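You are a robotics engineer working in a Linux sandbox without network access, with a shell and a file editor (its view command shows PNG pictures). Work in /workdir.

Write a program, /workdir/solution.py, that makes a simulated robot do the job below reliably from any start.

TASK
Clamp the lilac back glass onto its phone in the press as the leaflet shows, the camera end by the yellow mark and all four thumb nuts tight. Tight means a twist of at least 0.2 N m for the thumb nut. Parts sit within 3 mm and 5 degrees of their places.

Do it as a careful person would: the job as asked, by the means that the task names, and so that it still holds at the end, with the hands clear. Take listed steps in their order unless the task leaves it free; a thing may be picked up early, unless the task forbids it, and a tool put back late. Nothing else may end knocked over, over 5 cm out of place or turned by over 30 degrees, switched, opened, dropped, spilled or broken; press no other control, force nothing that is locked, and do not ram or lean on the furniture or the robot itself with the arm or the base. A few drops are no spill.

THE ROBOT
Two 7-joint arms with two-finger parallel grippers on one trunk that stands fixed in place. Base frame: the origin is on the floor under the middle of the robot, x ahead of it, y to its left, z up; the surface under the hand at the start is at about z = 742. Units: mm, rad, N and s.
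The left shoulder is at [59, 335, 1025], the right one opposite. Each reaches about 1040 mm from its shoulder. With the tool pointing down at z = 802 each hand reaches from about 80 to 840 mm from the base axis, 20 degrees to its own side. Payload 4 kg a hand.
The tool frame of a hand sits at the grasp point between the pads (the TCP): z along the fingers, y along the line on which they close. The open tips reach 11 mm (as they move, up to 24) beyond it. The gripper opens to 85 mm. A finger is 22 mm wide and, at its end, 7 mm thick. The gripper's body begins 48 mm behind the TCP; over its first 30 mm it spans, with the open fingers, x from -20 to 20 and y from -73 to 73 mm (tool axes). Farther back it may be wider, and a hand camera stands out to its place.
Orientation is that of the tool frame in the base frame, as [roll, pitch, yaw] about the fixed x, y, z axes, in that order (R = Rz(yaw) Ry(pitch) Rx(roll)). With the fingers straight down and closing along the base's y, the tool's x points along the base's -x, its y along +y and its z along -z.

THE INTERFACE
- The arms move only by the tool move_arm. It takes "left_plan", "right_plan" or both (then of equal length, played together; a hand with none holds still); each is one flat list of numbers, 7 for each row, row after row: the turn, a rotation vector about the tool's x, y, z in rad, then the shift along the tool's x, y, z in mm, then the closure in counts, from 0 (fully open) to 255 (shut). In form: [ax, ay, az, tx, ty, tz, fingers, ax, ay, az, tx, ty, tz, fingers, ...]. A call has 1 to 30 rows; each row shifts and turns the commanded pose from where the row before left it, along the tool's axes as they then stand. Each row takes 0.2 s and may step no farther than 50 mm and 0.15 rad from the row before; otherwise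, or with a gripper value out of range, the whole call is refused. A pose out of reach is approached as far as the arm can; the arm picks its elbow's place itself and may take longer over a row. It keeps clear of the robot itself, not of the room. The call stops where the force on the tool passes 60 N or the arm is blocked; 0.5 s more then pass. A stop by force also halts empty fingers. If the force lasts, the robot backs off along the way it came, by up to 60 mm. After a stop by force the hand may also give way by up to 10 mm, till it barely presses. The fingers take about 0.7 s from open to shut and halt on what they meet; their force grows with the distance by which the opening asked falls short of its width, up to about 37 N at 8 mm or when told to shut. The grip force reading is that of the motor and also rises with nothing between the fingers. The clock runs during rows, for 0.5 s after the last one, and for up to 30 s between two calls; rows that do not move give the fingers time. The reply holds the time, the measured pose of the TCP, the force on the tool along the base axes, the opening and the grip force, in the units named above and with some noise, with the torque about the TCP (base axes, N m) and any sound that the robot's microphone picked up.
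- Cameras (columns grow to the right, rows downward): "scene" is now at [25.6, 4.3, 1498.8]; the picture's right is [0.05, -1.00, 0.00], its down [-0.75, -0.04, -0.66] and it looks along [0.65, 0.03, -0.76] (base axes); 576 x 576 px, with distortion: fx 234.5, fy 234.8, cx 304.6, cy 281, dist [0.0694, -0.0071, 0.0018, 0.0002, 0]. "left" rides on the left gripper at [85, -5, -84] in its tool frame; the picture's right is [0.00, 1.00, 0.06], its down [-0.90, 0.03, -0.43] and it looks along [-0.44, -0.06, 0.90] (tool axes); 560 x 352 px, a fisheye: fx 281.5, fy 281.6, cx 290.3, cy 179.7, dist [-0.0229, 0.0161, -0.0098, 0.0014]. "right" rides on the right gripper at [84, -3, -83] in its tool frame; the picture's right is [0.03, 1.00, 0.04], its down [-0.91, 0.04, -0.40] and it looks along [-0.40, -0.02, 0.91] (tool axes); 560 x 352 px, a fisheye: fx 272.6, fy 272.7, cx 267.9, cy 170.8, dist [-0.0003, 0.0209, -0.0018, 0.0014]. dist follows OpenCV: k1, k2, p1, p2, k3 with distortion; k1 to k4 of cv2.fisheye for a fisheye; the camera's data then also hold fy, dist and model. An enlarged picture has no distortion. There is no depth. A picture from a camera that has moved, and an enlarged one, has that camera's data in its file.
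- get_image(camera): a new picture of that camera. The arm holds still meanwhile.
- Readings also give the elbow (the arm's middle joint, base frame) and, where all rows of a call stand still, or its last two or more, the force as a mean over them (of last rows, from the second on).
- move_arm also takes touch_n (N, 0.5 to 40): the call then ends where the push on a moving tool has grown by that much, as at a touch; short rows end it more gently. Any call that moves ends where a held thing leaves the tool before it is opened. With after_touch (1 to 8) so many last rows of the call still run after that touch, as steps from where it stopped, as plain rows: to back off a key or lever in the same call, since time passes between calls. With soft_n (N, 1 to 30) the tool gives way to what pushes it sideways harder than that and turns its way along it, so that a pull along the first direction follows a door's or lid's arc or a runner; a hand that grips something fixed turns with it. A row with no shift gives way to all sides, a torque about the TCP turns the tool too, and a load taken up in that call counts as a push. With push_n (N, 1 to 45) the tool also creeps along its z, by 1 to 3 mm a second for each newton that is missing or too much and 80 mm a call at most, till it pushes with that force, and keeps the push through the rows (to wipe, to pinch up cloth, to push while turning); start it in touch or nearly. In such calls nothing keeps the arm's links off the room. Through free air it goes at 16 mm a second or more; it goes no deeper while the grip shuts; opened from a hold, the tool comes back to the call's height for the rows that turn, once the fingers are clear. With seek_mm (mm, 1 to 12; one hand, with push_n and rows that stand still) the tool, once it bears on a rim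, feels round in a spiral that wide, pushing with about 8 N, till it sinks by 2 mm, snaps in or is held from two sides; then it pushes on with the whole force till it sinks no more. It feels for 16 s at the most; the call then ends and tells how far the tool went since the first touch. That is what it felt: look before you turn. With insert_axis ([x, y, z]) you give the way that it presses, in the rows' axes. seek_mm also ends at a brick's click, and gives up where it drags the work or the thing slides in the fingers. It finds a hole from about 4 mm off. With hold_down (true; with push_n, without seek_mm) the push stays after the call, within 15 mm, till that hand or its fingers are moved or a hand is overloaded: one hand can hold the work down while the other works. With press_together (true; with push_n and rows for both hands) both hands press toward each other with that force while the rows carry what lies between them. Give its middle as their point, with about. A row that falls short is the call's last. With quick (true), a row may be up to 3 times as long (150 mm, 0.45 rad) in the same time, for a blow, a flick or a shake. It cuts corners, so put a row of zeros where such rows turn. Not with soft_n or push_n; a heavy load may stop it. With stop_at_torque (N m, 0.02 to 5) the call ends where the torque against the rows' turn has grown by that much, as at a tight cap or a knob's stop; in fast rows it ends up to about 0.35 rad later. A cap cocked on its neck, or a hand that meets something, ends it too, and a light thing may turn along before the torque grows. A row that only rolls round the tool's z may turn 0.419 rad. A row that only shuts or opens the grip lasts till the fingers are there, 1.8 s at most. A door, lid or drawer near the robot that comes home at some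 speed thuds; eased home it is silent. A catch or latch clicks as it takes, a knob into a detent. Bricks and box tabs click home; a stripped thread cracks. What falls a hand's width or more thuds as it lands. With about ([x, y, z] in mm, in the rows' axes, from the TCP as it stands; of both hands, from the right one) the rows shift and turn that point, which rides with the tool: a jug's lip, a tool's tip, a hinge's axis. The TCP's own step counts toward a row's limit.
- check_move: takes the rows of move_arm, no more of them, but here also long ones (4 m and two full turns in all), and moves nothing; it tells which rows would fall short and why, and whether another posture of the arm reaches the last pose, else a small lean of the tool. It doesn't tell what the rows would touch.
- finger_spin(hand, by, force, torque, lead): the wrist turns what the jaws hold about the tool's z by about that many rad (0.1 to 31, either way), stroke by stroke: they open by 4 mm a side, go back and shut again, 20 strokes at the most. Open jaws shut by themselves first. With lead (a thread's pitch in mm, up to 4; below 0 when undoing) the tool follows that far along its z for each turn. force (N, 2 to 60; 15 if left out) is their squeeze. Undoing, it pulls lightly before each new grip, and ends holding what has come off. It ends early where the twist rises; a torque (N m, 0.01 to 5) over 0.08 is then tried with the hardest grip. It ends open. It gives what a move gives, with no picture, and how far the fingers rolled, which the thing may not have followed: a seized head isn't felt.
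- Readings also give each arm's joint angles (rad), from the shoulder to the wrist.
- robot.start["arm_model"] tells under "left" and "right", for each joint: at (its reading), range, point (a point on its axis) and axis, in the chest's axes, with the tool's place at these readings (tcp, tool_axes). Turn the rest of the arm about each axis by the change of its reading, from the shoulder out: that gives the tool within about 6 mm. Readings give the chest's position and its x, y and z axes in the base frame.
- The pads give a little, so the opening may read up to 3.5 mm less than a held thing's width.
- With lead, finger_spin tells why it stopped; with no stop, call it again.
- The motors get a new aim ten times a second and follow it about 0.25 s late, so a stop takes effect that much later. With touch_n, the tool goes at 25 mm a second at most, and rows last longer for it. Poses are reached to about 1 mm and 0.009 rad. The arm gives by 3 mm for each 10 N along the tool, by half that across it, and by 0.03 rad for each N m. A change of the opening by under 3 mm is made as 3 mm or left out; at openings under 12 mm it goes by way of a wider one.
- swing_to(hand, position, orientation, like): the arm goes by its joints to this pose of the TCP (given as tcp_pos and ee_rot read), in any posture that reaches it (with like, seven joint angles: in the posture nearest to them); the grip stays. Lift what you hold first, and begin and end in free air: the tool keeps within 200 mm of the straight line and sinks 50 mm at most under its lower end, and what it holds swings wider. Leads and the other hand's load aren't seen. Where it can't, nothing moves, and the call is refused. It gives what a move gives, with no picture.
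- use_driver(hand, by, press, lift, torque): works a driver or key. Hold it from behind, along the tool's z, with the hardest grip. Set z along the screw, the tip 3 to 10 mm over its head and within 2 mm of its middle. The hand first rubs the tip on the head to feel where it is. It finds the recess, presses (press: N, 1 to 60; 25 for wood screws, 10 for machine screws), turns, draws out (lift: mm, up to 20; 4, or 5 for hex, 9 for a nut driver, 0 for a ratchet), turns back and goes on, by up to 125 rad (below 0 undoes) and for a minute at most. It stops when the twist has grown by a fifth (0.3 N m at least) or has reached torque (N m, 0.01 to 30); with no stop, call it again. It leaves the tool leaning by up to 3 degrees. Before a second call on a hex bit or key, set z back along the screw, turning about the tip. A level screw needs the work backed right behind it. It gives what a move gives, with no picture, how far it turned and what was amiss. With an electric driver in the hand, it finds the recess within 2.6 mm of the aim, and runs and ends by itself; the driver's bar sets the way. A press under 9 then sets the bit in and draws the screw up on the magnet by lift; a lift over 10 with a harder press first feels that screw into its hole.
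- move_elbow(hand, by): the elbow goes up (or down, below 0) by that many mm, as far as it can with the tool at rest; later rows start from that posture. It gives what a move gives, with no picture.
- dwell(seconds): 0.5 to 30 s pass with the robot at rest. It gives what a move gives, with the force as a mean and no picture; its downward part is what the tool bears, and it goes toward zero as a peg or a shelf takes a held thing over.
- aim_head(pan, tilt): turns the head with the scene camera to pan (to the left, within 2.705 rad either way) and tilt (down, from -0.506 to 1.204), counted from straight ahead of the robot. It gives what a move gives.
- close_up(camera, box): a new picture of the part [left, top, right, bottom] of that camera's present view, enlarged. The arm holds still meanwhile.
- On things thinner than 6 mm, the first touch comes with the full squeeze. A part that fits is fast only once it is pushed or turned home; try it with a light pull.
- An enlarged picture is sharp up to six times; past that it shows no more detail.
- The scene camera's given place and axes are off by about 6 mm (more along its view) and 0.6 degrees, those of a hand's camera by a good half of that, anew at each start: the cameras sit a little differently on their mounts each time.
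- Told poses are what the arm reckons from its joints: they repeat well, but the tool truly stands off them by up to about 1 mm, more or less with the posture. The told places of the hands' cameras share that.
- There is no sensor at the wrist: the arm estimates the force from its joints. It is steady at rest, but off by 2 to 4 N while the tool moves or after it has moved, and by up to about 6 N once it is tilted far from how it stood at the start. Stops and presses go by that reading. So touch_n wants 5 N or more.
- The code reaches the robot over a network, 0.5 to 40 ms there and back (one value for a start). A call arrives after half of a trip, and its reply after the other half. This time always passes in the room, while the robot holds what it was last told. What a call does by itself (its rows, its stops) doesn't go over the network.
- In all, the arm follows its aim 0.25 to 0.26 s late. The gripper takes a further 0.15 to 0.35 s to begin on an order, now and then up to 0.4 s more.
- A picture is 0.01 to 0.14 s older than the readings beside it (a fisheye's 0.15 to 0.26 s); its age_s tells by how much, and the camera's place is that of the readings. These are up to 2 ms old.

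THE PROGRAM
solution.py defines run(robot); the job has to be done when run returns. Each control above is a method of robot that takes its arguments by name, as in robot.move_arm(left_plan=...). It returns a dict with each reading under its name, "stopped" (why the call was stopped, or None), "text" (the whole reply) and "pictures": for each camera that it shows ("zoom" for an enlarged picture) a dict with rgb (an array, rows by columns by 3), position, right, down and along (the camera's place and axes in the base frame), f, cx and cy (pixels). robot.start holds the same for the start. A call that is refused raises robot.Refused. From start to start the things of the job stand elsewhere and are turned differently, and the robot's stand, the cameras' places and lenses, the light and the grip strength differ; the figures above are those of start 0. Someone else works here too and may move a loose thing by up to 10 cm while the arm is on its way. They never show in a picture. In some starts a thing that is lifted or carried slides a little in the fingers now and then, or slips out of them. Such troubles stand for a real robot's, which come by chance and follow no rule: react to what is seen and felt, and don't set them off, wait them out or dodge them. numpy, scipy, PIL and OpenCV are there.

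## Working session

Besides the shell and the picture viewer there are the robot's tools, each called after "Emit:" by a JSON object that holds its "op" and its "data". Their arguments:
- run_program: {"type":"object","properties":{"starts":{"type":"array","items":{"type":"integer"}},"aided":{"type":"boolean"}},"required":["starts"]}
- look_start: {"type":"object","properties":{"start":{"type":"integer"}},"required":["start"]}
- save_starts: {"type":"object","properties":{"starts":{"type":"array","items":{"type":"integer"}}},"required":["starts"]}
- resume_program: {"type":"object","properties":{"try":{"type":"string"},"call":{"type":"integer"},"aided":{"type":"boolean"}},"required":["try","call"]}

Start 0 reads:
t: 0.0
left_tcp_pos: [407.9, 212.7, 1090.5]
left_ee_rot: [-3.14, 0.002, 3.141]
left_force: [0.0, 0.0, 0.0]
left_torque: [0.0, 0.0, 0.0]
left_grip_width: 85.3
left_gripper_force: 0.1
left_joint angles: [-0.258, 0.187, -0.705, 1.555, 0.122, 1.442, 2.688]
left_elbow: [130.1, 355.9, 1438.9]
right_tcp_pos: [502.7, -206.8, 1032.8]
right_ee_rot: [-3.142, 0.0, 3.141]
right_force: [0.0, 0.0, 0.0]
right_torque: [0.0, 0.0, 0.0]
right_grip_width: 85.3
right_gripper_force: 0.1
right_joint angles: [-0.288, 0.527, -0.925, 1.412, 0.419, 1.407, 2.505]
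right_elbow: [257.2, -397.1, 1391.0]
chest position: [-0.1, 0.1, 1024.9]
chest axes: [[1.0, 0.0, 0.0], [0.0, 1.0, 0.0], [0.0, 0.0, 1.0]]
head pan, tilt: [0.052, 0.857]
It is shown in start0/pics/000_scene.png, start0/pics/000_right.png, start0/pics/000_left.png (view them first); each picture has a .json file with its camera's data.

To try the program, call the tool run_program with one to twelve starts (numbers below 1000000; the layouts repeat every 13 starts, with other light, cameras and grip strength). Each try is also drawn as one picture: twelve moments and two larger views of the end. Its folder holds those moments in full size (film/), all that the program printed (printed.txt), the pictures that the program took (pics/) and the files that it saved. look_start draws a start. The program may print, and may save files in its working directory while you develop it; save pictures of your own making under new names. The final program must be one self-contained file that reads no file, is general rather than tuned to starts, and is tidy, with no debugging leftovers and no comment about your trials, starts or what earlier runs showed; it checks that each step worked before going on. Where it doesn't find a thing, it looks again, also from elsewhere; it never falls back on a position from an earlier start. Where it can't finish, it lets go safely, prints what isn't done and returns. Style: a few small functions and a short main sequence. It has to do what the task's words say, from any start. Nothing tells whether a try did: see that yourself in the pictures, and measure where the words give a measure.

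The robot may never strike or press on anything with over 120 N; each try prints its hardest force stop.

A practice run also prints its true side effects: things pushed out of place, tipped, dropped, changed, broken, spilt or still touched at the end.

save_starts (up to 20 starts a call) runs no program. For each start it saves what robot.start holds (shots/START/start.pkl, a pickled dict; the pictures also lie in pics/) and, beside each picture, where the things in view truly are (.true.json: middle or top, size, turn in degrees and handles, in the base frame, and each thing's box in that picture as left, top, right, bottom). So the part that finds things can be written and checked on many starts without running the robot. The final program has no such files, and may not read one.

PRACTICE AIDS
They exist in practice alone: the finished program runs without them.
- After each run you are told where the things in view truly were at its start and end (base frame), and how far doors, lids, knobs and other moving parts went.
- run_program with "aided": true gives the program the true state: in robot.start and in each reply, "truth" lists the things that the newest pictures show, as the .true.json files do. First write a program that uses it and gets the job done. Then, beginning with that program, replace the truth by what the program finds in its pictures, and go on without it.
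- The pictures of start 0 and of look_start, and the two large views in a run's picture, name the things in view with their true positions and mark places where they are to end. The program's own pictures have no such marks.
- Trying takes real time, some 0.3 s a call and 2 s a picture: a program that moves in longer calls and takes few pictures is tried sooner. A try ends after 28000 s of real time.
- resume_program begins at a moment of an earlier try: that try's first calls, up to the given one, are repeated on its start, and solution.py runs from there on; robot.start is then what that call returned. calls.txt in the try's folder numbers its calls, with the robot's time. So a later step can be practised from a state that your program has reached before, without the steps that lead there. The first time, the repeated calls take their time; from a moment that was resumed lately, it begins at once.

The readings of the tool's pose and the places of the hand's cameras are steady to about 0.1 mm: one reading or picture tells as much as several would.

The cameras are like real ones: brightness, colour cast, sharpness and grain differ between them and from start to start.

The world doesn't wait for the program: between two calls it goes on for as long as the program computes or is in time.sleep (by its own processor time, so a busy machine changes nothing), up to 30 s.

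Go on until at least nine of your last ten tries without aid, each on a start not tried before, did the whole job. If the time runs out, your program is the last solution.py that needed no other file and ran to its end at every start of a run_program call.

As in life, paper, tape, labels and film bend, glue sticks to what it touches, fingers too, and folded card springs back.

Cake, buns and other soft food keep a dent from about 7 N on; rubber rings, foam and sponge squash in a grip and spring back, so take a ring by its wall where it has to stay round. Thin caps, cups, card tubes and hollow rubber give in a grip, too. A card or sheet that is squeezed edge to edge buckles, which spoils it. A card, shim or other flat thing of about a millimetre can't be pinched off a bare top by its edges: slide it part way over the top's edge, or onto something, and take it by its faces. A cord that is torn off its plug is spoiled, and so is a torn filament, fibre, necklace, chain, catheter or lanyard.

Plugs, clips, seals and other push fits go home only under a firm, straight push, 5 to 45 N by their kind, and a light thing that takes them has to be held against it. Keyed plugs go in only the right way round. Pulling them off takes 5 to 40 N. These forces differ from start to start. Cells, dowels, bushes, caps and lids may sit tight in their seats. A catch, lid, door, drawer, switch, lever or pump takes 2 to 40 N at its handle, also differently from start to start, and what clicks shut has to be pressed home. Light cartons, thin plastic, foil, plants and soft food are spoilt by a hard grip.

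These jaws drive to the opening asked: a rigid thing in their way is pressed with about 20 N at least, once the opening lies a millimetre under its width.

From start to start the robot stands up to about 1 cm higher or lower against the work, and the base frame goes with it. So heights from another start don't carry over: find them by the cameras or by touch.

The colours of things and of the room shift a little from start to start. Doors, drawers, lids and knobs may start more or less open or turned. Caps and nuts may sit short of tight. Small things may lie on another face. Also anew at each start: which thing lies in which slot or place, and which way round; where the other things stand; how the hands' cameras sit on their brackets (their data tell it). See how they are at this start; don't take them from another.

```bash
cd /workdir; ls -laR . | head -50; cat start0/pics/*.json; nproc; python3 -V; python3 -c "import cv2, scipy, numpy; print(cv2.__version__, scipy.__version__, numpy.__version__)"
```

```text
.:
total 16
drwxr-xr-x  4 agent agent 4096 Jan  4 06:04 .
drwxr-xr-x 22 root  root  4096 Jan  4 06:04 ..
drwxr-xr-x  2 agent agent 4096 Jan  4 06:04 pics
drwxr-xr-x  3 agent agent 4096 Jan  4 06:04 start0

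./pics:
total 8
drwxr-xr-x 2 agent agent 4096 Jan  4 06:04 .
drwxr-xr-x 4 agent agent 4096 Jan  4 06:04 ..

./start0:
total 12
drwxr-xr-x 3 agent agent 4096 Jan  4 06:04 .
drwxr-xr-x 4 agent agent 4096 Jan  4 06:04 ..
drwxr-xr-x 2 agent agent 4096 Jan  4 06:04 pics

./start0/pics:
total 988
drwxr-xr-x 2 agent agent   4096 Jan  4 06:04 .
drwxr-xr-x 3 agent agent   4096 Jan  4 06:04 ..
-rw-r--r-- 1 agent agent    273 Jan  1  1970 000_left.json
-rw-r--r-- 1 agent agent 312340 Jan  1  1970 000_left.png
-rw-r--r-- 1 agent agent    275 Jan  1  1970 000_right.json
-rw-r--r-- 1 agent agent 275197 Jan  1  1970 000_right.png
-rw-r--r-- 1 agent agent    271 Jan  1  1970 000_scene.json
-rw-r--r-- 1 agent agent 396661 Jan  1  1970 000_scene.png
{"position": [322.8, 207.4, 1173.6], "right": [-0.0036, 0.998, -0.0631], "down": [0.8986, 0.0309, 0.4376], "along": [0.4386, -0.0551, -0.897], "f": 281.5, "cx": 290.3, "cy": 179.7, "fy": 281.6, "dist": [-0.0229, 0.0161, -0.0098, 0.0014], "model": "fisheye", "age_s": 0.198}{"position": [418.5, -211.3, 1115.8], "right": [-0.032, 0.9988, -0.0371], "down": [0.9134, 0.0443, 0.4046], "along": [0.4058, -0.0209, -0.9137], "f": 272.6, "cx": 267.9, "cy": 170.8, "fy": 272.7, "dist": [-0.0003, 0.0209, -0.0018, 0.0014], "model": "fisheye", "age_s": 0.223}{"position": [25.6, 4.3, 1498.8], "right": [0.0525, -0.9986, 0.0], "down": [-0.7545, -0.0397, -0.6551], "along": [0.6542, 0.0344, -0.7555], "f": 234.5, "cx": 304.6, "cy": 281.0, "fy": 234.8, "dist": [0.0694, -0.0071, 0.0018, 0.0002, 0], "model": "radial", "age_s": 0.018}2
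Python 3.13.15
4.12.0 1.16.1 2.3.5
```

View /workdir/start0/pics/000_scene.png

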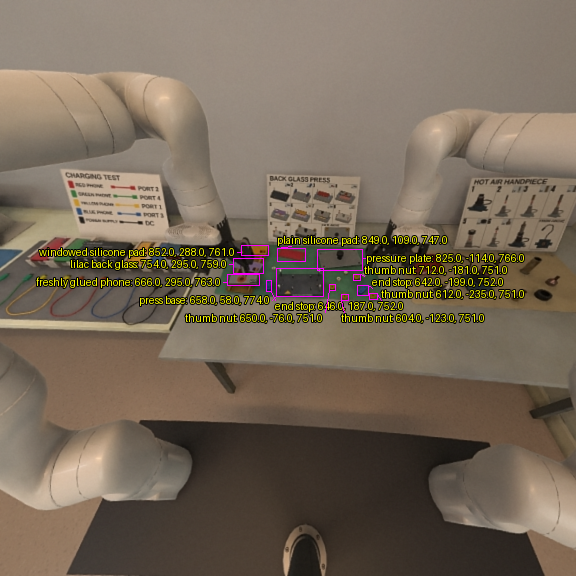

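View /workdir/start0/pics/000_right.png

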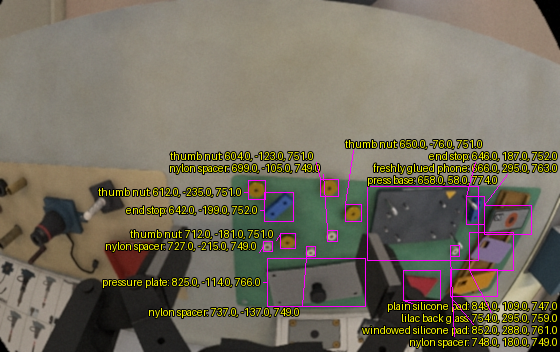

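View /workdir/start0/pics/000_left.png

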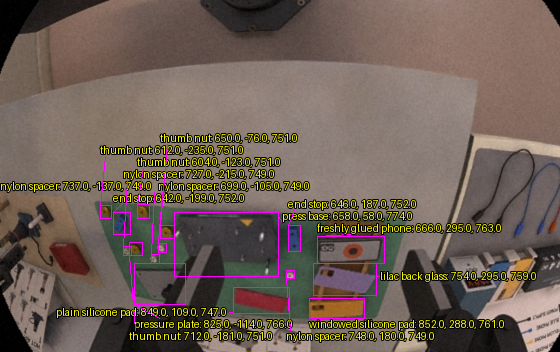

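Emit:
{"op": "save_starts", "data": {"starts": [0,1,2,3,4,5,6,7,8,9,10,11,12]}}

```text
shots/0: start.pkl, pics/000_scene.true.json, pics/000_right.true.json, pics/000_left.true.json
shots/1: start.pkl, pics/000_scene.true.json, pics/000_right.true.json, pics/000_left.true.json
shots/2: start.pkl, pics/000_scene.true.json, pics/000_right.true.json, pics/000_left.true.json
shots/3: start.pkl, pics/000_scene.true.json, pics/000_right.true.json, pics/000_left.true.json
shots/4: start.pkl, pics/000_scene.true.json, pics/000_right.true.json, pics/000_left.true.json
shots/5: start.pkl, pics/000_scene.true.json, pics/000_right.true.json, pics/000_left.true.json
shots/6: start.pkl, pics/000_scene.true.json, pics/000_right.true.json, pics/000_left.true.json
shots/7: start.pkl, pics/000_scene.true.json, pics/000_right.true.json, pics/000_left.true.json
shots/8: start.pkl, pics/000_scene.true.json, pics/000_right.true.json, pics/000_left.true.json
shots/9: start.pkl, pics/000_scene.true.json, pics/000_right.true.json, pics/000_left.true.json
shots/10: start.pkl, pics/000_scene.true.json, pics/000_right.true.json, pics/000_left.true.json
shots/11: start.pkl, pics/000_scene.true.json, pics/000_right.true.json, pics/000_left.true.json
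shots/12: start.pkl, pics/000_scene.true.json, pics/000_right.true.json, pics/000_left.true.json
```

```bash
cd /workdir; cat > solution.py <<'E'
import pickle
def run(robot):
    s=robot.start
    print({k:v for k,v in s.items() if k not in('pictures',)})
    r=robot.close_up(camera="scene",box=[262,165,366,245])
    print({k:v for k,v in r.items() if k not in('pictures',)})
    print({k:(v if k!='rgb' else v.shape) for k,v in r['pictures']['zoom'].items()})
    r=robot.close_up(camera="scene",box=[220,235,390,315])
    r=robot.close_up(camera="scene",box=[220,235,310,305])
    r=robot.close_up(camera="scene",box=[300,235,390,305])
E
```

```text
(no output)
```

Emit:
{"op": "run_program", "data": {"starts": [0], "aided": true}}

```text
start 0: the program ran to its end; ended at 0 s after 4 calls; force stops 0; side effects: none; picture: runs/002_start0/film.png
truly, at the start (base frame, mm): press base middle [658.0, 58.0, 774.0], turned -87.0 degrees; plain silicone pad middle [849.0, 109.0, 747.0], turned -103.0 degrees; freshly glued phone middle [666.0, 295.0, 763.0], turned 93.0 degrees; lilac back glass middle [754.0, 295.0, 759.0], turned 75.0 degrees; windowed silicone pad middle [852.0, 288.0, 761.0], turned 95.0 degrees; pressure plate middle [825.0, -114.0, 766.0], turned -79.0 degrees; end stop middle [646.0, 187.0, 752.0], turned -83.0 degrees; end stop middle [642.0, -199.0, 752.0], turned -131.0 degrees; nylon spacer middle [699.0, -105.0, 749.0], turned -90.0 degrees; nylon spacer middle [737.0, -137.0, 749.0], turned -109.0 degrees; nylon spacer middle [727.0, -215.0, 749.0], turned -104.0 degrees; nylon spacer middle [748.0, 180.0, 749.0], turned -91.0 degrees; thumb nut middle [604.0, -123.0, 751.0], turned -88.0 degrees; thumb nut middle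 [712.0, -181.0, 751.0], turned -116.0 degrees; thumb nut middle [612.0, -235.0, 751.0], turned -99.0 degrees; thumb nut middle [650.0, -76.0, 751.0], turned -123.0 degrees
truly, at the end (base frame, mm): press base middle [658.0, 58.0, 774.0], turned -87.0 degrees; plain silicone pad middle [849.0, 109.0, 747.0], turned -103.0 degrees; freshly glued phone middle [666.0, 295.0, 763.0], turned 93.0 degrees; lilac back glass middle [754.0, 295.0, 759.0], turned 75.0 degrees; windowed silicone pad middle [852.0, 288.0, 761.0], turned 95.0 degrees; pressure plate middle [825.0, -114.0, 766.0], turned -79.0 degrees; end stop middle [646.0, 187.0, 752.0], turned -83.0 degrees; end stop middle [642.0, -199.0, 752.0], turned -131.0 degrees; nylon spacer middle [699.0, -105.0, 749.0], turned -90.0 degrees; nylon spacer middle [737.0, -137.0, 749.0], turned -109.0 degrees; nylon spacer middle [727.0, -215.0, 749.0], turned -104.0 degrees; nylon spacer middle [748.0, 180.0, 749.0], turned -91.0 degrees; thumb nut middle [604.0, -123.0, 751.0], turned -88.0 degrees; thumb nut middle [712.0, -181.0, 751.0], turned -116.0 degrees; thumb nut middle [612.0, -235.0, 751.0], turned -99.0 degrees; thumb nut middle [650.0, -76.0, 751.0], turned -123.0 degrees
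0], 'size': [190.0, 110.0, 60.0], 'yaw': -87.0, 'tilt': 0, 'foot_top_z': [744.0, 805.0]}, {'name': 'plain silicone pad', 'centre': [849.0, 109.0, 747.0], 'size': [124.0, 58.0, 5.0], 'yaw': -103.0, 'tilt': 0, 'foot_top_z': [744.0, 749.0]}, {'name': 'freshly glued phone', 'centre': [666.0, 295.0, 763.0], 'size': [124.0, 58.0, 10.0], 'yaw': 93.0, 'tilt': 0, 'foot_top_z': [758.0, 768.0]}, {'name': 'lilac back glass', 'centre': [754.0, 295.0, 759.0], 'size': [124.0, 58.0, 1.0], 'yaw': 75.0, 'tilt': 0, 'foot_top_z': [758.0, 759.0]}, {'name': 'windowed silicone pad', 'centre': [852.0, 288.0, 761.0], 'size': [124.0, 58.0, 5.0], 'yaw': 95.0, 'tilt': 0, 'foot_top_z': [758.0, 763.0]}, {'name': 'pressure plate', 'centre': [825.0, -114.0, 766.0], 'size': [186.0, 106.0, 44.0], 'yaw': -79.0, 'tilt': 0, 'foot_top_z': [744.0, 788.0]}, {'name': 'end stop', 'centre': [646.0, 187.0, 752.0], 'size': [18.0, 48.0, 16.0], 'yaw': -83.0, 'tilt': 0, 'foot_top_z': [744.0, 760.0]}, {'name': 'end stop', 'centre': [642.0, -199.0, 752.0], 'size': [18.0, 48.0, 16.0], 'yaw': -131.0, 'tilt': 0, 'foot_top_z': [744.0, 760.0]}, {'name': 'nylon spacer', 'centre': [699.0, -105.0, 749.0], 'size': [16.0, 16.0, 10.0], 'yaw': -90.0, 'tilt': 0, 'foot_top_z': [744.0, 754.0]}, {'name': 'nylon spacer', 'centre': [737.0, -137.0, 749.0], 'size': [16.0, 16.0, 10.0], 'yaw': -109.0, 'tilt': 0, 'foot_top_z': [744.0, 754.0]}, {'name': 'nylon spacer', 'centre': [727.0, -215.0, 749.0], 'size': [16.0, 16.0, 10.0], 'yaw': -104.0, 'tilt': 0, 'foot_top_z': [744.0, 754.0]}, {'name': 'nylon spacer', 'centre': [748.0, 180.0, 749.0], 'size': [16.0, 16.0, 10.0], 'yaw': -91.0, 'tilt': 0, 'foot_top_z': [744.0, 754.0]}, {'name': 'thumb nut', 'centre': [604.0, -123.0, 751.0], 'size': [27.0, 26.0, 14.0], 'yaw': -88.0, 'tilt': 0, 'foot_top_z':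 [744.0, 758.0]}, {'name': 'thumb nut', 'centre': [712.0, -181.0, 751.0], 'size': [27.0, 26.0, 14.0], 'yaw': -116.0, 'tilt': 0, 'foot_top_z': [744.0, 758.0]}, {'name': 'thumb nut', 'centre': [612.0, -235.0, 751.0], 'size': [27.0, 26.0, 14.0], 'yaw': -99.0, 'tilt': 0, 'foot_top_z': [744.0, 758.0]}, {'name': 'thumb nut', 'centre': [650.0, -76.0, 751.0], 'size': [27.0, 26.0, 14.0], 'yaw': -123.0, 'tilt': 0, 'foot_top_z': [744.0, 758.0]}]}
{'position': array([  25.6,    4.3, 1498.8]), 'right': array([ 0.0525, -0.9986,  0.    ]), 'down': array([-0.7545, -0.0397, -0.6551]), 'along': array([ 0.6542,  0.0344, -0.7555]), 'f': 1304.8, 'cx': 236.3, 'cy': 705.5, 'age_s': 0.015, 'rgb': (576, 576, 3)}
```

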